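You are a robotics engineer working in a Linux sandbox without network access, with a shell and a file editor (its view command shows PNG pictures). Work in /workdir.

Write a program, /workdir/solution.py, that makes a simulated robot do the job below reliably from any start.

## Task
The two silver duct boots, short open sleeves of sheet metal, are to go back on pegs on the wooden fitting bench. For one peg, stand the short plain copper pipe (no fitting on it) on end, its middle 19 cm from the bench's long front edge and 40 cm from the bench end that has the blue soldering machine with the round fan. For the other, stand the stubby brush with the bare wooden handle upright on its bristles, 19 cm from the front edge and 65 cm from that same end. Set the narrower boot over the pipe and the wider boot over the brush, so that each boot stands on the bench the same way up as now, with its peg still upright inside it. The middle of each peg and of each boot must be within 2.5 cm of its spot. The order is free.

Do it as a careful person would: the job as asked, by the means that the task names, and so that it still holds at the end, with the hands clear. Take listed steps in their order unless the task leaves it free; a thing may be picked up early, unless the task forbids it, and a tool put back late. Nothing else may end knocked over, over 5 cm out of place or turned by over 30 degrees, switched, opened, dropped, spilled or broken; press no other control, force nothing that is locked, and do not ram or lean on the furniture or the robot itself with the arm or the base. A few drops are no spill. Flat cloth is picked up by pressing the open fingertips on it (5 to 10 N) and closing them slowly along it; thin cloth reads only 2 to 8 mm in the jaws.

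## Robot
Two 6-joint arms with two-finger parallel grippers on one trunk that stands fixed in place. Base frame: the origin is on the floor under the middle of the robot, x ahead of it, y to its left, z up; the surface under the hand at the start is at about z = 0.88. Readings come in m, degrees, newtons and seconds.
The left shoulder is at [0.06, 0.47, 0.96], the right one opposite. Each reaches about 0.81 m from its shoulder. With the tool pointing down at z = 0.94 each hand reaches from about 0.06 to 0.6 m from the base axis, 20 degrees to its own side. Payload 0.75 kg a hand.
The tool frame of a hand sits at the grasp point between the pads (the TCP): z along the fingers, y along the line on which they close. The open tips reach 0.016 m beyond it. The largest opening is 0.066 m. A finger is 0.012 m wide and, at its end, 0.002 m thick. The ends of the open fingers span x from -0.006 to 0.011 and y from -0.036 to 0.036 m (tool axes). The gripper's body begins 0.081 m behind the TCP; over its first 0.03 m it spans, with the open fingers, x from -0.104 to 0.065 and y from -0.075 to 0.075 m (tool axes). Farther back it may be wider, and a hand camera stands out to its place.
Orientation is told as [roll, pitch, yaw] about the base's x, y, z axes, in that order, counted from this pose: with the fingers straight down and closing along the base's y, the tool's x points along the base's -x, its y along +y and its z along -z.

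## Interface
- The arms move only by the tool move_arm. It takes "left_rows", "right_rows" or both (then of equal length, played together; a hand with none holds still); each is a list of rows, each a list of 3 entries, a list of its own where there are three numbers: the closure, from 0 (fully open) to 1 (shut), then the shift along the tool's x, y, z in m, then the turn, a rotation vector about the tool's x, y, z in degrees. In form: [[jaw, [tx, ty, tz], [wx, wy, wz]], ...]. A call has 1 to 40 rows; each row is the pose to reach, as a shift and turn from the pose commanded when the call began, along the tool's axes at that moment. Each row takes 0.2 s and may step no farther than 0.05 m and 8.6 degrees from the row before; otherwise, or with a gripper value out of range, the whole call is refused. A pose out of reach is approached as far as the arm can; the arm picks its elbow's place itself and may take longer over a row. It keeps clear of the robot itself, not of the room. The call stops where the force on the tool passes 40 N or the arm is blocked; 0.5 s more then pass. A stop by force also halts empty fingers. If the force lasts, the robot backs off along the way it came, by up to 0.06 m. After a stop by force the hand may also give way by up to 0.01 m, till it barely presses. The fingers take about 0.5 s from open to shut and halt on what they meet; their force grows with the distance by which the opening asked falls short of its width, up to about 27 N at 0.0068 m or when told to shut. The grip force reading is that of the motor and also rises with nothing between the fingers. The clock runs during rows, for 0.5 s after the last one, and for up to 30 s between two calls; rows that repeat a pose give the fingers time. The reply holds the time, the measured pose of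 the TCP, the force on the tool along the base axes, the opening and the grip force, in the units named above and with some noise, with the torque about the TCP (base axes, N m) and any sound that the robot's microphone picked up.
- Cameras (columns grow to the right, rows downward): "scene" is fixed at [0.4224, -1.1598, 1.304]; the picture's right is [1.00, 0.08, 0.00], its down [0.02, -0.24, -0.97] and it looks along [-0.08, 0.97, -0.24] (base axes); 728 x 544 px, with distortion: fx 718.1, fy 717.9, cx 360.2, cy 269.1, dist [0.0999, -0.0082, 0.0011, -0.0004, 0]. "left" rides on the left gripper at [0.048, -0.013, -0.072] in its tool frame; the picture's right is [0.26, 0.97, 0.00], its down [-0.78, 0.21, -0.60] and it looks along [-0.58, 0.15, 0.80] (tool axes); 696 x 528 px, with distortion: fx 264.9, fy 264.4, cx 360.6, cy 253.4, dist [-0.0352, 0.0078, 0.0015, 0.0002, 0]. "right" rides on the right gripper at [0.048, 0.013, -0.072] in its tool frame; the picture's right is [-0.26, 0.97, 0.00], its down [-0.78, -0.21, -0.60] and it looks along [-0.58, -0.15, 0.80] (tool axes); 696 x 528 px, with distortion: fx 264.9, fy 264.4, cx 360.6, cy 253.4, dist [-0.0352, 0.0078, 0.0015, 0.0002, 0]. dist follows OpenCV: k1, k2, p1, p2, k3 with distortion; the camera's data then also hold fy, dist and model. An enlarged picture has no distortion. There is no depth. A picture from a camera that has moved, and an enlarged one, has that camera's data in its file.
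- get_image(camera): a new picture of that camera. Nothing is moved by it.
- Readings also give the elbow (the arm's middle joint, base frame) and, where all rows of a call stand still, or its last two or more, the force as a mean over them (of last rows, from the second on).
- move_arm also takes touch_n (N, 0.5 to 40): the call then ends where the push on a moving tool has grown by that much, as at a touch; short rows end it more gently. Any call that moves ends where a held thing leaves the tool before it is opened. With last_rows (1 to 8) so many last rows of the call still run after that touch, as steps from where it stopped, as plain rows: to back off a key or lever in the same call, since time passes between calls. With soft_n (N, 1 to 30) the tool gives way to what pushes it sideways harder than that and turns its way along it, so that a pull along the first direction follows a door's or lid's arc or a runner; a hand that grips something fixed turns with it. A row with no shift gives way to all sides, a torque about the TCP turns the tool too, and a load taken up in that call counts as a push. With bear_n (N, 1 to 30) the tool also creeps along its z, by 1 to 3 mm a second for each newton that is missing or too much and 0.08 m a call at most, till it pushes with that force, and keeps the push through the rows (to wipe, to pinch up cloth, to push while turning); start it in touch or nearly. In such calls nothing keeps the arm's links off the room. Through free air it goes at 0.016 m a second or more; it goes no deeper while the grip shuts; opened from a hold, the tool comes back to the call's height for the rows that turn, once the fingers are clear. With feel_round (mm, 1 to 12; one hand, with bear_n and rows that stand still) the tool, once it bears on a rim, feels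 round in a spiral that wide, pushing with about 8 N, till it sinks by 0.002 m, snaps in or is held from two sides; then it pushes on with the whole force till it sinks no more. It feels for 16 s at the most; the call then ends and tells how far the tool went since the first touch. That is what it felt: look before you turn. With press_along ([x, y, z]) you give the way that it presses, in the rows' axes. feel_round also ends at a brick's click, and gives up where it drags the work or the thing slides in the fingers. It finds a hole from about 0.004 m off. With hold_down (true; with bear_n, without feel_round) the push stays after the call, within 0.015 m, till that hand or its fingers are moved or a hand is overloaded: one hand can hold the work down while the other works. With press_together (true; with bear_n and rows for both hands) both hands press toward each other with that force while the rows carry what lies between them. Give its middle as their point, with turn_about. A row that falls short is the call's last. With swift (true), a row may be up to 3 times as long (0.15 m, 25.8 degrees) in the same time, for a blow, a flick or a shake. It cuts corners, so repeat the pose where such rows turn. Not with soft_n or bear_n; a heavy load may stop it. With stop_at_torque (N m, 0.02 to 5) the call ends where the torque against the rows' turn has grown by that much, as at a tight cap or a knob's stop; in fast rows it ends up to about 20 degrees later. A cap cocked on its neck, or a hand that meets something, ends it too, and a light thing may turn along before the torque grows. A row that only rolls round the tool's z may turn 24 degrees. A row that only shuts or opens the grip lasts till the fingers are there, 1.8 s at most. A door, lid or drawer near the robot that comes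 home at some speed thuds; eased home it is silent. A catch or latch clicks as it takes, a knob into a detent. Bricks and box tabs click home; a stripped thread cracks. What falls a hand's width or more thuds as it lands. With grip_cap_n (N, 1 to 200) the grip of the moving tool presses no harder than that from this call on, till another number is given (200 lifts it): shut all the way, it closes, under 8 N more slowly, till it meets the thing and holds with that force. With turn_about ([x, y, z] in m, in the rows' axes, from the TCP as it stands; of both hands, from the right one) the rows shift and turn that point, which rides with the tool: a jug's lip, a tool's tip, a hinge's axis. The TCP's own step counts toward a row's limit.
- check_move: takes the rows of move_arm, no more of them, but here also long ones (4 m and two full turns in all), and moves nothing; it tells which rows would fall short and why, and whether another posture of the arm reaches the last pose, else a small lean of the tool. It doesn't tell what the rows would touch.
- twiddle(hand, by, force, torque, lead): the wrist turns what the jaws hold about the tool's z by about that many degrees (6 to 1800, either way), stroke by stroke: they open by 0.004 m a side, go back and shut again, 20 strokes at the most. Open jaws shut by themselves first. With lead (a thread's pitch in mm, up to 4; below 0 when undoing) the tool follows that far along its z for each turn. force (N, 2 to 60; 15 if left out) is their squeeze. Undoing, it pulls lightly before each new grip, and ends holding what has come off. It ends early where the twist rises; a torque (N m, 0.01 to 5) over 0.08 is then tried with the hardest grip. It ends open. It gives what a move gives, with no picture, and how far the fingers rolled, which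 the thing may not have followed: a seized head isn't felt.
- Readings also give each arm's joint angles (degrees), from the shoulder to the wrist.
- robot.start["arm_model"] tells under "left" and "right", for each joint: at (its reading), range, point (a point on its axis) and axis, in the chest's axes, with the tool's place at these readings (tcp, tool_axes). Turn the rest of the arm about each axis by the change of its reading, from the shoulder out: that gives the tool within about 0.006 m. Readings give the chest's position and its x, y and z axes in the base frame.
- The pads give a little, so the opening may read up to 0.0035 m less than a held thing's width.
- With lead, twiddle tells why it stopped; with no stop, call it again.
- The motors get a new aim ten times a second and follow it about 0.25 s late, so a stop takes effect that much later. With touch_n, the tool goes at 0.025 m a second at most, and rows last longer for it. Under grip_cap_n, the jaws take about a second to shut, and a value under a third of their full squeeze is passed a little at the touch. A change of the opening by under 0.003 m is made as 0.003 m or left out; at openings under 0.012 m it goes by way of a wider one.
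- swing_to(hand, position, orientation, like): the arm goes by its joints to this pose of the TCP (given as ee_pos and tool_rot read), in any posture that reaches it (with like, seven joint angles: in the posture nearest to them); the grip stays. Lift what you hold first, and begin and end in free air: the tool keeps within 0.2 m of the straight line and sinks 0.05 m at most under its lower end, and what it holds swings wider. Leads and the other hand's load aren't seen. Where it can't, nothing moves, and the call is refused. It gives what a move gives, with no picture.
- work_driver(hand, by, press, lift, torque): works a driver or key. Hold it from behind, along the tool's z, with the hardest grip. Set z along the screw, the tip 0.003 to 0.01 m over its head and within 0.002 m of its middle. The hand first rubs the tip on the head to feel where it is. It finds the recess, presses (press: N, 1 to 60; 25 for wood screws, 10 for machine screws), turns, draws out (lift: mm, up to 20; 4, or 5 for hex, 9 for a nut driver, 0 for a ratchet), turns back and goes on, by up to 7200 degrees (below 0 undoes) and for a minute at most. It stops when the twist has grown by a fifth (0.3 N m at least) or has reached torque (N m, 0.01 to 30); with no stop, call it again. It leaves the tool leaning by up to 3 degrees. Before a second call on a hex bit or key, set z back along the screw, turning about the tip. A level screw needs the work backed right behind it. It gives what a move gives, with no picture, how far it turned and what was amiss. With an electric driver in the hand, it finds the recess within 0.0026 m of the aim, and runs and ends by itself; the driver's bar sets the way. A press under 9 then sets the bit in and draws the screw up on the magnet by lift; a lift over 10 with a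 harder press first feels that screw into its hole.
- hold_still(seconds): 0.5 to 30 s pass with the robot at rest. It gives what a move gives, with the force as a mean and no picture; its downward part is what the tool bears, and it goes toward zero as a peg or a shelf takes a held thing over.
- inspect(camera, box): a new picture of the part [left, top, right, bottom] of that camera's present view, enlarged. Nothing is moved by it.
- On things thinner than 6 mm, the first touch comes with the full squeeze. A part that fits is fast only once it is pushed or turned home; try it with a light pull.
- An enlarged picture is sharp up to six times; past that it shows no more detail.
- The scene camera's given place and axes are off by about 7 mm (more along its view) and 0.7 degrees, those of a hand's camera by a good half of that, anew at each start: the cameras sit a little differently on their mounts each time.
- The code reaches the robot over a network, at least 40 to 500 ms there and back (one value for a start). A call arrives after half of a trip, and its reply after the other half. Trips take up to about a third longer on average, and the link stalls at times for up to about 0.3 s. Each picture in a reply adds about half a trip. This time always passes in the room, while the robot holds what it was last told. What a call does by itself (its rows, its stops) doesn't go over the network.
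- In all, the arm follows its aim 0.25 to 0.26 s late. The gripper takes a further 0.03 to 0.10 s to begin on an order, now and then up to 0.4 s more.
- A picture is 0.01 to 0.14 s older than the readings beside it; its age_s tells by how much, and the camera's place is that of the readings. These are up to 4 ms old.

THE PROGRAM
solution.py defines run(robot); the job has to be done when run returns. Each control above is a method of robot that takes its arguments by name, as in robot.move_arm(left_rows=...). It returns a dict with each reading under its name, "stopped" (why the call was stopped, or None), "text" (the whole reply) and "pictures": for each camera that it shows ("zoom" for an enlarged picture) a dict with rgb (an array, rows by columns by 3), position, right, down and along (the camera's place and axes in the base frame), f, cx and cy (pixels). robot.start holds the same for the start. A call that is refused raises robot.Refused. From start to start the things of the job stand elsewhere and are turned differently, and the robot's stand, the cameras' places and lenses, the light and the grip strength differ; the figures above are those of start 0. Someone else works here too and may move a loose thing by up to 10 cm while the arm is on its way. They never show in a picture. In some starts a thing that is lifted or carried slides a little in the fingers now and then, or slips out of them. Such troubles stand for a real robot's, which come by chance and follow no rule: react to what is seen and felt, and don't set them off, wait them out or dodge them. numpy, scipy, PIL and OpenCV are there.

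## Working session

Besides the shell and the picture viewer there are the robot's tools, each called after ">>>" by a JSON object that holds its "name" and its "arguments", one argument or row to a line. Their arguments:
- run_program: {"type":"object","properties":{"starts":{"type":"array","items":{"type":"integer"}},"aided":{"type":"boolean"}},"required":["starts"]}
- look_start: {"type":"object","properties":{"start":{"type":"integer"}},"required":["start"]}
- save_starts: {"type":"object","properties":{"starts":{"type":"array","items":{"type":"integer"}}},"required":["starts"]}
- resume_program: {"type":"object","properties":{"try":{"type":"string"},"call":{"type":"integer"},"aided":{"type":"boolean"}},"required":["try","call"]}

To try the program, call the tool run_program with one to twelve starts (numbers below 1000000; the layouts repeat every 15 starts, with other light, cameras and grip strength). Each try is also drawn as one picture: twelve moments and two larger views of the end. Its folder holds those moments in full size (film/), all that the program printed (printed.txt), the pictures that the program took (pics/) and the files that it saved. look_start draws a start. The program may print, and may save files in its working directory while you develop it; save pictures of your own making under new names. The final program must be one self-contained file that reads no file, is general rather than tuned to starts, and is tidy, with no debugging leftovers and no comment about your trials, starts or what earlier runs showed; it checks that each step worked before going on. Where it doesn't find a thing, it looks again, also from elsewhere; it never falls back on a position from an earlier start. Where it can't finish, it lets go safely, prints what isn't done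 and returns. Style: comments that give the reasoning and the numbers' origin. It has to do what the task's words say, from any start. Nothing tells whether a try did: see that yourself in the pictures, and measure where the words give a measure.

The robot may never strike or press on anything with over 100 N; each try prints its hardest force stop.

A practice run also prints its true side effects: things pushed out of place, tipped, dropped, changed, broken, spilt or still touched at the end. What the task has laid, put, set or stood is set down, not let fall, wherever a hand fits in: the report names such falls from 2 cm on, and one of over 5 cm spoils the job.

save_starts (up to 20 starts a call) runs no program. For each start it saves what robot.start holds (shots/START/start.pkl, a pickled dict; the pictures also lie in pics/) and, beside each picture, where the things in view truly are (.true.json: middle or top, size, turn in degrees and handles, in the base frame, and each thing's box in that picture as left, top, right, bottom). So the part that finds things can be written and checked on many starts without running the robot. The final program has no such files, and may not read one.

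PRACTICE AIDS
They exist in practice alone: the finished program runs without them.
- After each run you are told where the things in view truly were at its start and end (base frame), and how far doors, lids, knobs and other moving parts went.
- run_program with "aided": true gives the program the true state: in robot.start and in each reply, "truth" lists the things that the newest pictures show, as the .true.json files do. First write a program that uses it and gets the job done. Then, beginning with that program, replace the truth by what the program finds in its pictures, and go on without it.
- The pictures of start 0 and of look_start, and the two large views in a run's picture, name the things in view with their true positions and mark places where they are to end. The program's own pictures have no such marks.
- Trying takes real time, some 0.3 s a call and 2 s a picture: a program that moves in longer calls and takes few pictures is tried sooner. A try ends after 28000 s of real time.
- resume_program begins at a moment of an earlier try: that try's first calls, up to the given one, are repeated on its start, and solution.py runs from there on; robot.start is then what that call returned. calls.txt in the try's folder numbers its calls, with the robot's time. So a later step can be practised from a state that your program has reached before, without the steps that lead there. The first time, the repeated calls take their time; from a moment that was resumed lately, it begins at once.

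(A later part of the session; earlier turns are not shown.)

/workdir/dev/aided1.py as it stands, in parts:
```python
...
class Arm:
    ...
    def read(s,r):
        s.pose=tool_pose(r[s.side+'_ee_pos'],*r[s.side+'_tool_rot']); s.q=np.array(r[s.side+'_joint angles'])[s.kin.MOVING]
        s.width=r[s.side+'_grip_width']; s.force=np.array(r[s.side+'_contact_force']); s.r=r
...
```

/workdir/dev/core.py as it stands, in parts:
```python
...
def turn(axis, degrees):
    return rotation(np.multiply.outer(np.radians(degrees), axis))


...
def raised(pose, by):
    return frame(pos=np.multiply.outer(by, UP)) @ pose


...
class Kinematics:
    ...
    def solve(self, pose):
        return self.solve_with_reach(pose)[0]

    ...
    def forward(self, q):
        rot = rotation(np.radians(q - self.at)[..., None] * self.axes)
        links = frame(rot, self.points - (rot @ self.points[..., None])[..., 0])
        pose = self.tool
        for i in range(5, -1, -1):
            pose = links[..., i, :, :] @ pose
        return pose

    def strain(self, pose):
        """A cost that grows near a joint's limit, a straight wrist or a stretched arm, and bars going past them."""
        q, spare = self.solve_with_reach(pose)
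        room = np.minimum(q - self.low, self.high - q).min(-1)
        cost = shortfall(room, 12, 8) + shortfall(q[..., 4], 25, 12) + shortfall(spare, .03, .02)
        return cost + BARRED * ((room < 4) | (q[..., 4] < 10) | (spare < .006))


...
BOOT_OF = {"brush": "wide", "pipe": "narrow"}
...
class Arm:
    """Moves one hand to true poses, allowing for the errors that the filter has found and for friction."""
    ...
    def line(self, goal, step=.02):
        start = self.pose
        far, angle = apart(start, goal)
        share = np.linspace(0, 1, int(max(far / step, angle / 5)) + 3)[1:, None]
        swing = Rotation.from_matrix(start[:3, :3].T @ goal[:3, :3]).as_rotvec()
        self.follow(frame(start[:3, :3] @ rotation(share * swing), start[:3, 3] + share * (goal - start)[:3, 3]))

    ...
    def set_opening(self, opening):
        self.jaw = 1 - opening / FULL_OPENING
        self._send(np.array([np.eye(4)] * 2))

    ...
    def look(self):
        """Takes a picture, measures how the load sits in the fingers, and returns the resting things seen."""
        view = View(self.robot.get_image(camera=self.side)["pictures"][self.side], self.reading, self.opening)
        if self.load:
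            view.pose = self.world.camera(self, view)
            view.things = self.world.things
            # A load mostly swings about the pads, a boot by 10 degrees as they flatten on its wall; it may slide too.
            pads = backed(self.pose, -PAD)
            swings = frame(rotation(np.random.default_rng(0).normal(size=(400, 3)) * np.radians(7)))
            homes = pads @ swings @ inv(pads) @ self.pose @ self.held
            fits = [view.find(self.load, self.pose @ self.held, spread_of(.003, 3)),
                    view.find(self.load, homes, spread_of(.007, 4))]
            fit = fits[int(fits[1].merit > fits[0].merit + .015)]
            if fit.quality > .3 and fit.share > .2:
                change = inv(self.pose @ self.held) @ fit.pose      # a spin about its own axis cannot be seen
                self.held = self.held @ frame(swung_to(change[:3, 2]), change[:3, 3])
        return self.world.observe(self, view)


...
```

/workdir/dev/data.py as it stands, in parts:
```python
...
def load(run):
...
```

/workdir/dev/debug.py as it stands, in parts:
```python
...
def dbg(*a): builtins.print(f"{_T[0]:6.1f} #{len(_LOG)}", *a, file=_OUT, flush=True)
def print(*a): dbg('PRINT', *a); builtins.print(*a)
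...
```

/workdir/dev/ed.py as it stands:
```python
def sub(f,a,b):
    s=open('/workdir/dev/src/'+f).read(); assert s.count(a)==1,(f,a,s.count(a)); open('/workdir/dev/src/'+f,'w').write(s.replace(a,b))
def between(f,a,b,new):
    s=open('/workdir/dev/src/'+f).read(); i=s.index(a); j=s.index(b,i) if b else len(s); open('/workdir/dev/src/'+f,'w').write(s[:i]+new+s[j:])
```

```bash
cd /workdir/dev; python3 - <<'E'
import pickle
for run,n in (('012_start45',82),('010_start31',112)):
    start,LOG,SNAP=pickle.load(open(f'/workdir/runs/{run}/log.pkl','rb'))
    for i in (n-2,n-1):
        k,kw,r=LOG[i]; side='left' if 'left_rows' in kw else 'right'
        print(run,i+1,len(kw[side+'_rows']),r[side+'_ee_pos'],r[side+'_grip_width'],r['stopped'],r['time'],[l for l in r['text'].split('\n') if 'sound' in l.lower() or 'left the' in l or 'heard' in l.lower()][:3])
    print(LOG[n-1][2]['text'][:400])
E
grep -l slipped ../runs/*/printed.txt; grep -h -i "slip\|fell\|fall" ../runs/*/printed.txt | sort | uniq -c; ls ../runs/012_start45
```

```text
012_start45 81 2 [0.5021, -0.3165, 0.9593] 0.0032 None 159.6 []
012_start45 82 13 [0.5029, -0.3143, 1.0616] 0.0 stopped in row 10 (right hand): the held thing left the tool; the commanded pose is now the measured one 162.5 ['stopped in row 10 (right hand): the held thing left the tool; the commanded pose is now the measured one']
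time: 162.5
left_ee_pos: [0.2982, 0.4264, 1.1621]
left_tool_rot: [1.1, -2.0, -27.8]
left_contact_force: [1.8, -1.1, 4.3]
left_wrist_torque: [0.02, 0.2, 0.05]
left_grip_width: 0.066
left_gripper_force: 0.0
left_joint angles: [10.8, -20.3, 0.0, 90.9, -0.5, 107.2, -17.2]
left_elbow: [0.0119, 0.479, 1.262]
right_ee_pos: [0.5029, -0.3143, 1.0616]
right_tool_rot: [0.0, -0.3, 15.3]
right_contact_force: [
010_start31 111 2 [0.3287, 0.3788, 0.9575] 0.003 None 181.0 []
010_start31 112 11 [0.3277, 0.3783, 1.022] 0.0 stopped in row 7 (left hand): the held thing left the tool; the commanded pose is now the measured one 183.4 ['stopped in row 7 (left hand): the held thing left the tool; the commanded pose is now the measured one']
time: 183.4
left_ee_pos: [0.3277, 0.3783, 1.022]
left_tool_rot: [-0.2, -0.4, -14.2]
left_contact_force: [-1.8, 1.4, -1.5]
left_wrist_torque: [0.03, -0.2, 0.0]
left_grip_width: 0.0
left_gripper_force: 25.9
left_joint angles: [18.8, -14.1, 0.0, 112.5, 0.2, 81.2, 4.5]
left_elbow: [0.0449, 0.4751, 1.265]
right_ee_pos: [0.2975, -0.4209, 1.1603]
right_tool_rot: [1.3, -1.7, 23.4]
right_contact_force: [-0
../runs/007_start2/printed.txt
../runs/010_start31/printed.txt
../runs/012_start45/printed.txt
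      1 Trouble: the narrower boot slipped out of the fingers
      1 Trouble: the wider boot slipped out of the fingers
      1 right hand would fall short: row 1 (row 1: joint 5 at its end (1 is at the shoulder); short by 0.356 m and 0.0 degrees; no clear posture reaches the last pose from here)
      1 the copper pipe slipped out of the fingers
calls.txt
film
film.png
log.pkl
out.txt
pics
printed.txt
solution.py
```

```bash
cd /workdir/dev; python3 - <<'E'
from ed import *
sub('5_arm.py','fit.quality > .3 and fit.share > .2','fit.quality > .3 and fit.share > .15')
E
cat > fault.py <<'E'

# ================================================================ fault injection (dev only)
_FAULTS = FAULTLIST
_F = {}
_travel = Arm.travel
def _faulty(arm, goal):
    if not _F:
        _F['rng'] = np.random.default_rng(int(abs(arm.robot.start['left_ee_pos'][0] * 1e4 + arm.robot.start['right_ee_pos'][1] * 1e6)))
        _F['f'] = _FAULTS[_F['rng'].integers(len(_FAULTS))]; builtins.print('fault', _F['f'])
    name, share, lean = _F['f']
    if arm.load != name or 'done' in _F: return _travel(arm, goal)
    _F['done'] = 1; rng = _F['rng']
    a, b = arm.kinematics.solve(np.array([arm.pose, goal]))
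    for _ in range(50):
        mid = arm.kinematics.forward(a + rng.uniform(*share) * (b - a)); ang = rng.uniform(0, 7)
        mid[:3, :3] = turn(np.array([np.cos(ang), np.sin(ang), 0]), lean) @ mid[:3, :3]
        if arm.kinematics.strain(mid) < 2: break
    if name == 'pipe': mid = raised(mid, .02)
    _travel(arm, mid); dbg('FAULT', _F['f'])
    arm.robot.move_arm(**{arm.side + '_rows': [[.0 if name in BOOT_OF else .6, [0, 0, 0], [0, 0, 0]]] * 4})
    arm.line(raised(arm.pose, .001)) if False else None
    arm.robot.move_arm(**{arm.side + '_rows': [[.0 if name in BOOT_OF else .6, [0, 0, -.01 * k], [0, 0, 0]] for k in (1, 2, 3)]})
    arm.set_opening(0); _travel(arm, goal)
Arm.travel = _faulty
E
cat > build.sh <<'E'
cd /workdir/dev; cat src/*.py > core.py
if [ "$1" = final ]; then cp core.py ../solution.py; else cat core.py debug.py > ../solution.py; fi
if [ "$1" = fault ]; then sed "s/FAULTLIST/$2/" fault.py >> ../solution.py; fi
E
sh build.sh fault "[('brush',(.1,.9),35),('pipe',(.2,.9),0)]"; python3 -c "import ast;ast.parse(open('../solution.py').read())"
```

```text
(no output)
```

>>> {"name": "run_program", "arguments": {
  "starts": [60,61,62,63,64,65,66,68],
  "aided": true
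}}

```text
start 60: the program ran to its end; ended at 433 s after 192 calls; force stops 0; side effects: rough pipe was dropped, not set down; rough pipe end was let fall 6 cm into its place; picture: runs/013_start60/film.png
truly, at the start (base frame, m): rough pipe end middle [0.405, -0.18, 0.893], turned 90.0 degrees; fitting bench top [0.38, 0.7, 0.88], turned 90.0 degrees; paste brush middle [0.338, -0.098, 0.922], turned 1.0 degrees; hundred millimetre duct collar middle [0.489, -0.27, 0.925], turned 87.0 degrees; hundred and fifty millimetre duct collar middle [0.417, 0.247, 0.925], turned 121.0 degrees; lugged cable middle [0.605, 0.138, 0.891], turned -90.0 degrees; lugged cable middle [0.65, 0.138, 0.891], turned -90.0 degrees; sleeved cable middle [0.605, 0.282, 0.891], turned -90.0 degrees; cable tray middle [0.65, 0.21, 0.89], turned -90.0 degrees
truly, at the end (base frame, m): rough pipe end middle [0.441, -0.183, 0.935], turned 68.0 degrees; paste brush middle [0.447, 0.069, 0.922], turned 32.0 degrees; hundred millimetre duct collar middle [0.436, -0.179, 0.925], turned 112.0 degrees; hundred and fifty millimetre duct collar middle [0.447, 0.067, 0.925], turned 142.0 degrees; sleeved cable middle [0.605, 0.282, 0.891], turned -90.0 degrees; solder reel middle [0.65, -0.46, 0.9], turned 90.0 degrees; press joint middle [0.581, 0.65, 0.898], turned -89.0 degrees
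truly, parts that move: spark button slides from 0 (shut) to 4 (open) mm: -0 at the start, -0 to -0 on the way, -0 at the end; extractor switch turns from 0 (shut) to 90 (open) degrees: 0 at the start, 0 to 0 on the way, 0 at the end; hearth gas knob turns from 0 (shut) to 180 (open) degrees: 0 at the start, 0 to 0 on the way, 0 at the end
fault ('pipe', (0.2, 0.9), 0)
Trouble: the copper pipe slipped out of the fingers

start 61: the program ran to its end; ended at 339 s after 168 calls; force stops 0; side effects: none; picture: runs/013_start61/film.png
truly, at the start (base frame, m): rough pipe end middle [0.355, -0.18, 0.893], turned 90.0 degrees; paste brush middle [0.29, -0.058, 0.922], turned -100.0 degrees; hundred millimetre duct collar middle [0.336, -0.368, 0.925], turned -64.0 degrees; hundred and fifty millimetre duct collar middle [0.309, 0.31, 0.925], turned 174.0 degrees; lugged cable middle [0.555, 0.138, 0.891], turned -90.0 degrees; solder reel middle [0.6, -0.46, 0.9], turned 90.0 degrees; lugged cable middle [0.6, 0.138, 0.891], turned -90.0 degrees; cable tray middle [0.6, 0.21, 0.89], turned -90.0 degrees; sleeved cable middle [0.555, 0.282, 0.891], turned -90.0 degrees; lugged cable middle [0.645, 0.138, 0.891], turned -90.0 degrees; flux brush middle [0.71, -0.39, 0.92], turned 90.0 degrees; sleeved cable middle [0.6, 0.282, 0.891], turned -90.0 degrees
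truly, at the end (base frame, m): 
fault ('pipe', (0.2, 0.9), 0)
Trouble: the copper pipe slipped out of the fingers
Trouble: the copper pipe is not where it was

start 62: the program ran to its end; ended at 305 s after 167 calls; force stops 0; side effects: none; picture: runs/013_start62/film.png
truly, at the start (base frame, m): rough pipe end middle [0.355, -0.18, 0.893], turned 90.0 degrees; fitting bench top [0.33, 0.7, 0.88], turned 90.0 degrees; paste brush middle [0.284, -0.074, 0.922], turned 108.0 degrees; hundred millimetre duct collar middle [0.308, -0.389, 0.925], turned 31.0 degrees; hundred and fifty millimetre duct collar middle [0.307, 0.238, 0.925], turned -99.0 degrees; lugged cable middle [0.555, 0.138, 0.891], turned -90.0 degrees; lugged cable middle [0.6, 0.138, 0.891], turned -90.0 degrees; sleeved cable middle [0.555, 0.282, 0.891], turned -90.0 degrees; cable tray middle [0.6, 0.21, 0.89], turned -90.0 degrees; lugged cable middle [0.645, 0.138, 0.891], turned -90.0 degrees; sleeved cable middle [0.6, 0.282, 0.891], turned -90.0 degrees; forty millimetre plastic elbow middle [0.35, 0.48, 0.902], turned 90.0 degrees
truly, at the end (base frame, m): rough pipe end middle [0.392, -0.178, 0.935], turned 19.0 degrees; fitting bench top [0.33, 0.7, 0.88], turned 90.0 degrees; paste brush middle [0.388, 0.074, 0.922], turned 107.0 degrees; hundred millimetre duct collar middle [0.386, -0.179, 0.925], turned 74.0 degrees; hundred and fifty millimetre duct collar middle [0.39, 0.073, 0.925], turned -83.0 degrees; forty millimetre plastic elbow middle [0.35, 0.48, 0.902], turned 90.0 degrees; sleeved cable middle [0.555, 0.282, 0.891], turned -90.0 degrees; solder reel middle [0.6, -0.46, 0.9], turned 90.0 degrees; press joint middle [0.531, 0.65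, 0.898], turned -89.0 degrees; sleeved cable middle [0.6, 0.282, 0.891], turned -90.0 degrees; press joint middle [0.577, 0.65, 0.898], turned -91.0 degrees
truly, parts that move: spark button slides from 0 (shut) to 4 (open) mm: -0 at the start, -0 to -0 on the way, -0 at the end; extractor switch turns from 0 (shut) to 90 (open) degrees: 0 at the start, 0 to 0 on the way, 0 at the end
fault ('pipe', (0.2, 0.9), 0)
Trouble: the copper pipe slipped out of the fingers
Trouble: the copper pipe is not where it was

start 63: the program ran to its end; ended at 297 s after 166 calls; force stops 0; side effects: none; picture: runs/013_start63/film.png
truly, at the start (base frame, m): rough pipe end middle [0.405, -0.18, 0.893], turned 90.0 degrees; fitting bench top [0.38, 0.7, 0.88], turned 90.0 degrees; paste brush middle [0.382, -0.116, 0.922], turned -106.0 degrees; hundred millimetre duct collar middle [0.489, -0.385, 0.925], turned -141.0 degrees; hundred and fifty millimetre duct collar middle [0.38, 0.194, 0.925], turned 8.0 degrees; lugged cable middle [0.605, 0.138, 0.891], turned -90.0 degrees; lugged cable middle [0.65, 0.138, 0.891], turned -90.0 degrees; solder reel middle [0.65, -0.46, 0.9], turned 90.0 degrees; sleeved cable middle [0.605, 0.282, 0.891], turned -90.0 degrees; cable tray middle [0.65, 0.21, 0.89], turned -90.0 degrees
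truly, at the end (base frame, m): rough pipe end middle [0.441, -0.183, 0.935], turned -8.0 degrees; fitting bench top [0.38, 0.7, 0.88], turned 90.0 degrees; paste brush middle [0.434, 0.07, 0.922], turned -92.0 degrees; hundred millimetre duct collar middle [0.434, -0.176, 0.925], turned -113.0 degrees; hundred and fifty millimetre duct collar middle [0.439, 0.069, 0.925], turned 37.0 degrees; forty millimetre plastic elbow middle [0.4, 0.48, 0.902], turned 90.0 degrees; sleeved cable middle [0.605, 0.282, 0.891], turned -90.0 degrees; solder reel middle [0.65, -0.46, 0.9], turned 90.0 degrees; press joint middle [0.581, 0.65, 0.898], turned -89.0 degrees
truly, parts that move: spark button slides from 0 (shut) to 4 (open) mm: -0 at the start, -0 to -0 on the way, -0 at the end
fault ('pipe', (0.2, 0.9), 0)
Trouble: the copper pipe slipped out of the fingers

start 64: the program ran to its end; ended at 268 s after 159 calls; force stops 0; side effects: none; picture: runs/013_start64/film.png
truly, at the start (base frame, m): rough pipe end middle [0.355, -0.18, 0.893], turned 90.0 degrees; fitting bench top [0.33, 0.7, 0.88], turned 90.0 degrees; paste brush middle [0.33, -0.053, 0.922], turned 90.0 degrees; hundred millimetre duct collar middle [0.299, -0.311, 0.925], turned 46.0 degrees; hundred and fifty millimetre duct collar middle [0.304, 0.293, 0.925], turned -28.0 degrees; lugged cable middle [0.555, 0.138, 0.891], turned -90.0 degrees; lugged cable middle [0.6, 0.138, 0.891], turned -90.0 degrees; sleeved cable middle [0.555, 0.282, 0.891], turned -90.0 degrees; cable tray middle [0.6, 0.21, 0.89], turned -90.0 degrees; lugged cable middle [0.645, 0.138, 0.891], turned -90.0 degrees; sleeved cable middle [0.6, 0.282, 0.891], turned -90.0 degrees; forty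 millimetre plastic elbow middle [0.35, 0.48, 0.902], turned 90.0 degrees; solder reel middle [0.6, -0.46, 0.9], turned 90.0 degrees
truly, at the end (base frame, m): rough pipe end middle [0.394, -0.182, 0.935], turned -16.0 degrees; fitting bench top [0.33, 0.7, 0.88], turned 90.0 degrees; paste brush middle [0.391, 0.068, 0.922], turned 105.0 degrees; hundred millimetre duct collar middle [0.386, -0.18, 0.925], turned 72.0 degrees; hundred and fifty millimetre duct collar middle [0.392, 0.067, 0.925], turned -68.0 degrees; forty millimetre plastic elbow middle [0.35, 0.48, 0.902], turned 90.0 degrees; sleeved cable middle [0.555, 0.282, 0.891], turned -90.0 degrees; solder reel middle [0.6, -0.46, 0.9], turned 90.0 degrees; press joint middle [0.531, 0.65, 0.898], turned -89.0 degrees; sleeved cable middle [0.6, 0.282, 0.891], turned -90.0 degrees; press joint middle [0.577, 0.65, 0.898], turned -91.0 degrees
truly, parts that move: spark button slides from 0 (shut) to 4 (open) mm: -0 at the start, -0 to -0 on the way, -0 at the end
fault ('pipe', (0.2, 0.9), 0)
Trouble: the copper pipe slipped out of the fingers

start 65: the program ran to its end; ended at 380 s after 204 calls; force stops 0; side effects: none; picture: runs/013_start65/film.png
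truly, at the start (base frame, m): rough pipe end middle [0.405, -0.18, 0.893], turned 90.0 degrees; fitting bench top [0.38, 0.7, 0.88], turned 90.0 degrees; paste brush middle [0.389, -0.13, 0.922], turned 8.0 degrees; hundred millimetre duct collar middle [0.365, -0.366, 0.925], turned 26.0 degrees; hundred and fifty millimetre duct collar middle [0.387, 0.255, 0.925], turned 178.0 degrees; lugged cable middle [0.605, 0.138, 0.891], turned -90.0 degrees; lugged cable middle [0.65, 0.138, 0.891], turned -90.0 degrees; sleeved cable middle [0.605, 0.282, 0.891], turned -90.0 degrees; cable tray middle [0.65, 0.21, 0.89], turned -90.0 degrees; lugged cable middle [0.695, 0.138, 0.891], turned -90.0 degrees
truly, at the end (base frame, m): rough pipe end middle [0.442, -0.181, 0.935], turned 73.0 degrees; fitting bench top [0.38, 0.7, 0.88], turned 90.0 degrees; paste brush middle [0.44, 0.069, 0.922], turned 65.0 degrees; hundred millimetre duct collar middle [0.433, -0.174, 0.925], turned 38.0 degrees; hundred and fifty millimetre duct collar middle [0.438, 0.071, 0.925], turned 143.0 degrees; forty millimetre plastic elbow middle [0.4, 0.48, 0.902], turned 90.0 degrees; sleeved cable middle [0.605, 0.282, 0.891], turned -90.0 degrees; solder reel middle [0.65, -0.46, 0.9], turned 90.0 degrees; press joint middle [0.581, 0.65, 0.898], turned -89.0 degrees
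truly, parts that move: spark button slides from 0 (shut) to 4 (open) mm: -0 at the start, -0 to -0 on the way, -0 at the end
fault ('brush', (0.1, 0.9), 35)
Trouble: the brush slipped out of the fingers
Trouble: the copper pipe slipped out of the fingers
Trouble: the copper pipe slipped out of the fingers

start 66: the program ran to its end; ended at 289 s after 159 calls; force stops 0; side effects: none; picture: runs/013_start66/film.png
truly, at the start (base frame, m): rough pipe end middle [0.355, -0.13, 0.893], turned 90.0 degrees; fitting bench top [0.33, 0.75, 0.88], turned 90.0 degrees; paste brush middle [0.291, -0.053, 0.922], turned 74.0 degrees; hundred millimetre duct collar middle [0.256, -0.253, 0.925], turned -16.0 degrees; hundred and fifty millimetre duct collar middle [0.352, 0.266, 0.925], turned 123.0 degrees; solder reel middle [0.6, -0.41, 0.9], turned 90.0 degrees; lugged cable middle [0.555, 0.188, 0.891], turned -90.0 degrees; flux brush middle [0.71, -0.34, 0.92], turned 90.0 degrees; lugged cable middle [0.6, 0.188, 0.891], turned -90.0 degrees; sleeved cable middle [0.555, 0.332, 0.891], turned -90.0 degrees; cable tray middle [0.6, 0.26, 0.89], turned -90.0 degrees; open flux tin middle [0.7, -0.43, 0.895], turned 90.0 degrees; lugged cable middle [0.645, 0.188, 0.891], turned -90.0 degrees
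truly, at the end (base frame, m): rough pipe end middle [0.391, -0.131, 0.935], turned -64.0 degrees; fitting bench top [0.33, 0.75, 0.88], turned 90.0 degrees; paste brush middle [0.39, 0.124, 0.922], turned 66.0 degrees; hundred millimetre duct collar middle [0.386, -0.125, 0.925], turned -22.0 degrees; hundred and fifty millimetre duct collar middle [0.392, 0.123, 0.925], turned 83.0 degrees; forty millimetre plastic elbow middle [0.35, 0.53, 0.902], turned 90.0 degrees; sleeved cable middle [0.555, 0.332, 0.891], turned -90.0 degrees; solder reel middle [0.6, -0.41, 0.9], turned 90.0 degrees; sleeved cable middle [0.6, 0.332, 0.891], turned -90.0 degrees; lugged cable middle [0.555, 0.188, 0.891], turned -90.0 degrees; cable tray middle [0.6, 0.26, 0.89], turned -90.0 degrees; sleeved cable middle [0.645, 0.332, 0.891], turned -90.0 degrees
truly, parts that move: spark button slides from 0 (shut) to 4 (open) mm: -0 at the start, -0 to -0 on the way, -0 at the end; hearth gas knob turns from 0 (shut) to 180 (open) degrees: 0 at the start, 0 to 0 on the way, 0 at the end; extractor switch turns from 0 (shut) to 90 (open) degrees: 0 at the start, 0 to 0 on the way, 0 at the end
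fault ('pipe', (0.2, 0.9), 0)
Trouble: the copper pipe slipped out of the fingers

start 68: the program ran to its end; ended at 295 s after 159 calls; force stops 0; side effects: none; picture: runs/013_start68/film.png
truly, at the start (base frame, m): rough pipe end middle [0.405, -0.13, 0.893], turned 90.0 degrees; paste brush middle [0.385, -0.021, 0.922], turned -149.0 degrees; hundred millimetre duct collar middle [0.371, -0.271, 0.925], turned 49.0 degrees; hundred and fifty millimetre duct collar middle [0.44, 0.296, 0.925], turned -76.0 degrees; lugged cable middle [0.605, 0.188, 0.891], turned -90.0 degrees; lugged cable middle [0.65, 0.188, 0.891], turned -90.0 degrees; sleeved cable middle [0.605, 0.332, 0.891], turned -90.0 degrees; cable tray middle [0.65, 0.26, 0.89], turned -90.0 degrees; lugged cable middle [0.695, 0.188, 0.891], turned -90.0 degrees; sleeved cable middle [0.65, 0.332, 0.891], turned -90.0 degrees; forty millimetre plastic elbow middle [0.4, 0.53, 0.902], turned 90.0 degrees
truly, at the end (base frame, m): rough pipe end middle [0.436, -0.125, 0.935], turned 44.0 degrees; paste brush middle [0.44, 0.122, 0.922], turned -167.0 degrees; hundred millimetre duct collar middle [0.435, -0.136, 0.925], turned 31.0 degrees; hundred and fifty millimetre duct collar middle [0.444, 0.121, 0.925], turned -83.0 degrees; forty millimetre plastic elbow middle [0.4, 0.53, 0.902], turned 90.0 degrees; sleeved cable middle [0.605, 0.332, 0.891], turned -90.0 degrees; solder reel middle [0.65, -0.41, 0.9], turned 90.0 degrees
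fault ('brush', (0.1, 0.9), 35)
Trouble: the brush slipped out of the fingers
```

View /workdir/runs/013_start61/film.png

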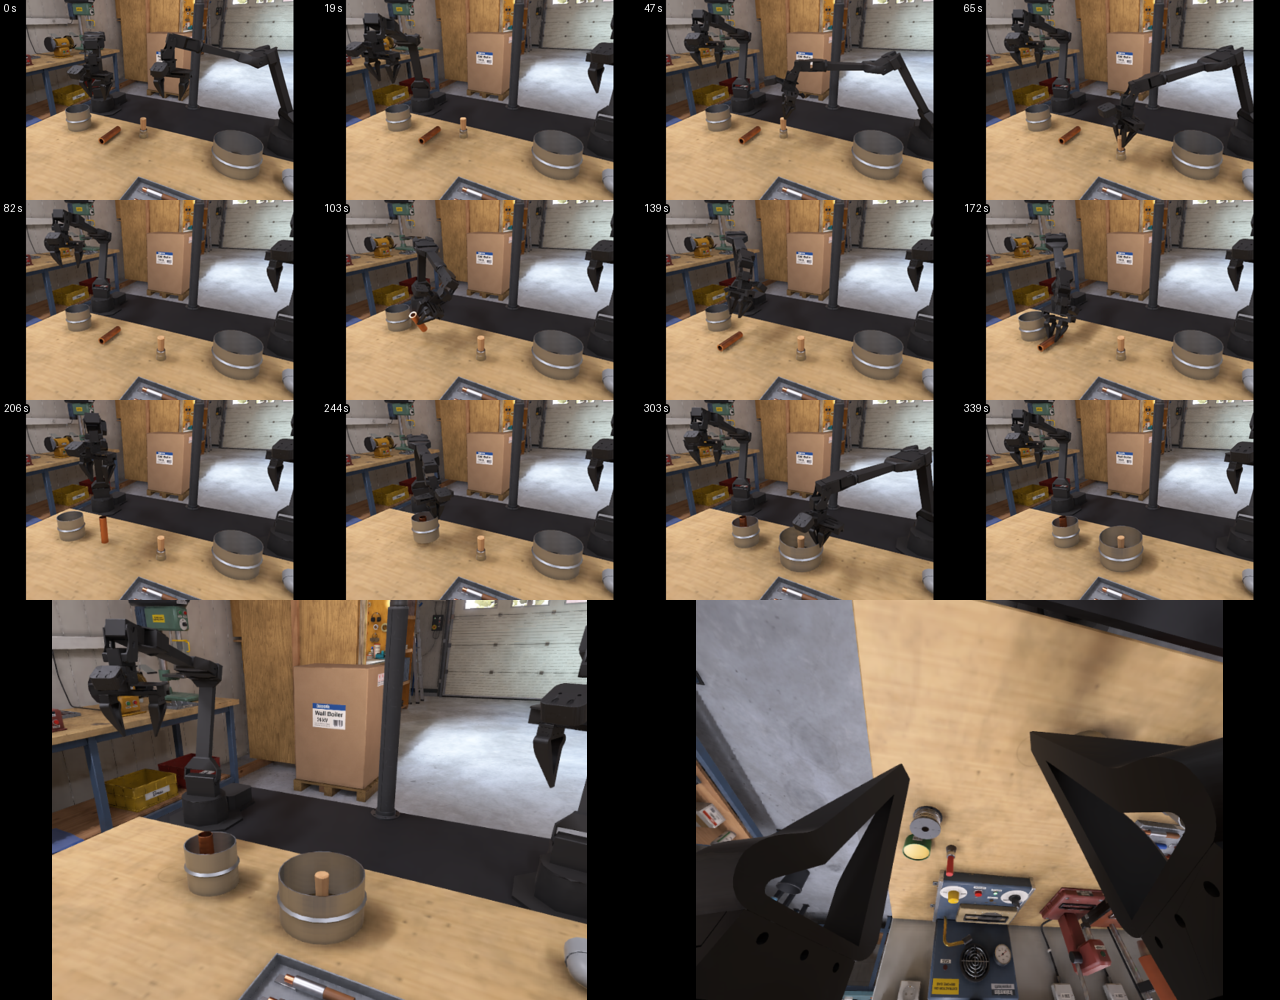

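```bash
cd /workdir/dev; python3 health.py 013; python3 - <<'E'
import pickle
for run in ('013_start61','012_start54','010_start39'):
    start,LOG,SNAP=pickle.load(open(f'/workdir/runs/{run}/log.pkl','rb'))
    print(run,[(i+1,len(r.get('truth',[]))) for i,(k,kw,r) in enumerate(LOG) if k=='get_image'])
E
grep -E "PLAN|PRINT|FAULT" ../runs/013_start6[1258]/out.txt | sed -e 's/  */ /g' | cut -c17-130
```

```text
013_start60 Fmax 32@165 worst [(5, 'wide', '#39'), (5, 'wide', '#164')] gate 0 plans bpnpnw miss
      #63 pipe release [100.  19. -24.] t91>90
013_start61 Fmax 30@65 worst [(276, 'wide', '#144'), (261, 'wide', '#147')] gate 0 plans bpppnw miss
      #60 pipe release [ 72. -42. -34.] t90>90
      #76 narrow moved [65. 38.  0.] t0>0
      #82 narrow moved [4. 1. 0.] t0>0
013_start62 Fmax 32@165 worst [(57, 'pipe', '#63'), (51, 'pipe', '#65')] gate 2 plans bpppnw miss
      #63 pipe release [ 50. -41. -31.] t90>90
013_start63 Fmax 31@107 worst [(6, 'pipe', '#79'), (6, 'pipeL', '#73')] gate 0 plans bppnw miss #64: pipe
      #64 pipe release [-103.   40.  -25.] t90>90
013_start64 Fmax 28@42 worst [(6, 'brush', '#30'), (6, 'wide', '#134')] gate 0 plans bppnw miss
      #63 pipe release [ 21. -33. -32.] t90>90
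013_start65 Fmax 33@41 worst [(8, 'pipe', '#127'), (8, 'wide', '#63')] gate 1 plans bbpppnw miss
      #31 brush release [  8.  40. -37.] t1>0
      #102 pipe release [  15. -119.  -29.] t90>90
013_start66 Fmax 34@42 worst [(4, 'narrow', '#110'), (4, 'narrow', '#116')] gate 0 plans bppnw miss
      #63 pipe release [  79. -100.  -32.] t90>90
013_start68 Fmax 31@60 worst [(9, 'pipeL', '#14'), (7, 'brush', '#61')] gate 0 plans bbpnw miss
      #31 brush release [ 74.  97. -43.] t2>0
013_start61 [(3, 7), (5, 12), (7, 10), (10, 12), (12, 13), (14, 12), (16, 9), (18, 9), (24, 9), (27, 12), (30, 12), (35, 12), (40, 12), (43, 14), (46, 12), (52, 11), (60, 8), (62, 10), (64, 10), (66, 10), (69, 10), (72, 10), (76, 11), (82, 11), (85, 13), (87, 14), (92, 14), (97, 0), (99, 0), (101, 0), (104, 0), (110, 0), (113, 0), (117, 0), (120, 0), (125, 0), (130, 0), (133, 0), (135, 0), (141, 0), (144, 0), (147, 0), (150, 0), (156, 0), (161, 0), (164, 0), (167, 0)]
012_start54 [(3, 7), (5, 8), (7, 9), (10, 11), (12, 14), (15, 8), (18, 9), (24, 10), (27, 14), (31, 14), (38, 14), (44, 12), (47, 7), (49, 8), (55, 10), (59, 11), (64, 13), (70, 13), (75, 0), (77, 0), (80, 0), (86, 0), (89, 0), (92, 0), (95, 0), (99, 0), (104, 0), (107, 0), (109, 0), (115, 0), (118, 0), (121, 0), (124, 0), (128, 0), (133, 0), (136, 0), (139, 0)]
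010_start39 [(3, 8), (5, 9), (7, 10), (10, 11), (12, 14), (15, 8), (17, 9), (23, 10), (26, 14), (28, 14), (33, 14), (39, 12), (42, 6), (46, 8), (52, 8), (56, 10), (58, 12), (65, 12), (70, 0), (72, 0), (74, 0), (80, 0), (83, 0), (86, 0), (89, 0), (96, 0), (101, 0), (104, 0), (108, 0), (114, 0), (117, 0), (121, 0), (125, 0), (131, 0), (136, 0), (139, 0), (142, 0)]
t61/out.txt: 35.4 #14 PLAN brush -> brush [389. 70. 878.] 24 cost 0.3 left open 0.066 q [67. 36. 59. -2. 70. 8.] l
t61/out.txt: 76.2 #40 PLAN pipe -> pipe [ 388. -180. 878.] 24 cost 0.9 right open 0.066 q [36. 32. 79. 15. 90. 34.
t61/out.txt: 103.5 #53 FAULT ('pipe', (0.2, 0.9), 0)
t61/out.txt: 108.0 #56 PRINT Trouble: the copper pipe slipped out of the fingers
t61/out.txt: 115.0 #60 PLAN pipe -> pipe [ 388. -180. 878.] 24 cost 0.1 right open 0.066 q [39. 12. 92. 0. 76. -6.
t61/out.txt: 123.8 #64 PRINT Trouble: the copper pipe is not where it was
t61/out.txt: 128.6 #66 PLAN pipe -> pipe [ 390. -179. 878.] 24 cost 1.6 right open 0.066 q [ 44. 10. 113. -26. 41.
t61/out.txt: 205.6 #97 PLAN narrow -> narrow [ 389. -179. 879.] 24 cost 1.6 right open 0.03 q [ 29. 4. 104. 0. 72.
t61/out.txt: 262.2 #130 PLAN wide -> wide [389. 71. 879.] 24 cost 0.3 left open 0.03 q [ 18. -11. 122. 0. 69. 3.] 
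t62/out.txt: 33.2 #14 PLAN brush -> brush [387. 74. 877.] 24 cost 0.4 left open 0.066 q [67. 39. 54. 2. 72. -8.] l
t62/out.txt: 79.5 #43 PLAN pipe -> pipe [ 389. -177. 876.] 24 cost 0.9 right open 0.066 q [36. 32. 78. 15. 90. 34.
t62/out.txt: 105.8 #56 FAULT ('pipe', (0.2, 0.9), 0)
t62/out.txt: 110.1 #59 PRINT Trouble: the copper pipe slipped out of the fingers
t62/out.txt: 116.7 #63 PLAN pipe -> pipe [ 388. -179. 876.] 24 cost 0.1 right open 0.066 q [41. 10. 95. 0. 75. -4.
t62/out.txt: 125.0 #67 PRINT Trouble: the copper pipe is not where it was
t62/out.txt: 129.7 #69 PLAN pipe -> pipe [ 390. -178. 876.] 24 cost 1.1 right open 0.066 q [29. 35. 73. 13. 93. 31
t62/out.txt: 181.6 #99 PLAN narrow -> narrow [ 391. -178. 876.] 24 cost 1.6 right open 0.03 q [ 29. -16. 127. 0. 6
t62/out.txt: 231.9 #130 PLAN wide -> wide [387. 72. 876.] 24 cost 0.3 left open 0.03 q [ 31. -2. 113. 0. 69. 1.] l
t65/out.txt: 29.8 #12 PLAN brush -> brush [434. 71. 878.] 24 cost 0.9 left open 0.066 q [62. 44. 54. -2. 43. 3.] l
t65/out.txt: 49.6 #23 FAULT ('brush', (0.1, 0.9), 35)
t65/out.txt: 54.0 #26 PRINT Trouble: the brush slipped out of the fingers
t65/out.txt: 67.1 #31 PLAN brush -> brush [434. 71. 877.] 24 cost 0.7 left open 0.066 q [59. 43. 51. 1. 56. -1.] l
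t65/out.txt: 117.5 #63 PLAN pipe -> pipe [ 433. -178. 876.] 24 cost 1.3 right open 0.066 q [ 51. 12. 111. -28. 44.
t65/out.txt: 165.2 #80 PRINT Trouble: the copper pipe slipped out of the fingers
t65/out.txt: 179.4 #85 PLAN pipe -> pipe [ 434. -179. 876.] 24 cost 2.0 right open 0.066 q [34. 36. 70. 11. 91. 33
t65/out.txt: 199.2 #98 PRINT Trouble: the copper pipe slipped out of the fingers
t65/out.txt: 205.3 #102 PLAN pipe -> pipe [ 434. -179. 876.] 24 cost 2.8 right open 0.066 q [21. 31. 80. 8. 93. 18
t65/out.txt: 252.3 #132 PLAN narrow -> narrow [ 434. -180. 877.] 24 cost 1.6 right open 0.03 q [ 28. -5. 116. 0. 6
t65/out.txt: 300.9 #165 PLAN wide -> wide [434. 70. 877.] 24 cost 0.3 left open 0.03 q [ 45. 3. 106. 0. 71. -15.] 
t68/out.txt: 35.9 #12 PLAN brush -> brush [441. 122. 880.] 24 cost 0.5 left open 0.066 q [56. 40. 53. 1. 73. -4.] 
t68/out.txt: 57.0 #24 FAULT ('brush', (0.1, 0.9), 35)
t68/out.txt: 61.7 #27 PRINT Trouble: the brush slipped out of the fingers
t68/out.txt: 68.7 #31 PLAN brush -> brush [439. 121. 878.] 24 cost 0.3 left open 0.066 q [45. 33. 64. -0. 67. 0.] 
t68/out.txt: 114.9 #61 PLAN pipe -> pipe [ 439. -128. 878.] 24 cost 2.6 right open 0.066 q [ 54. 19. 101. -27. 49.
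t68/out.txt: 171.2 #88 PLAN narrow -> narrow [ 438. -129. 878.] 24 cost 1.8 right open 0.03 q [ 25. 3. 107. -0. 71
t68/out.txt: 217.6 #119 PLAN wide -> wide [441. 118. 878.] 24 cost 0.2 left open 0.03 q [15. 13. 93. 0. 74. -0.] l
```

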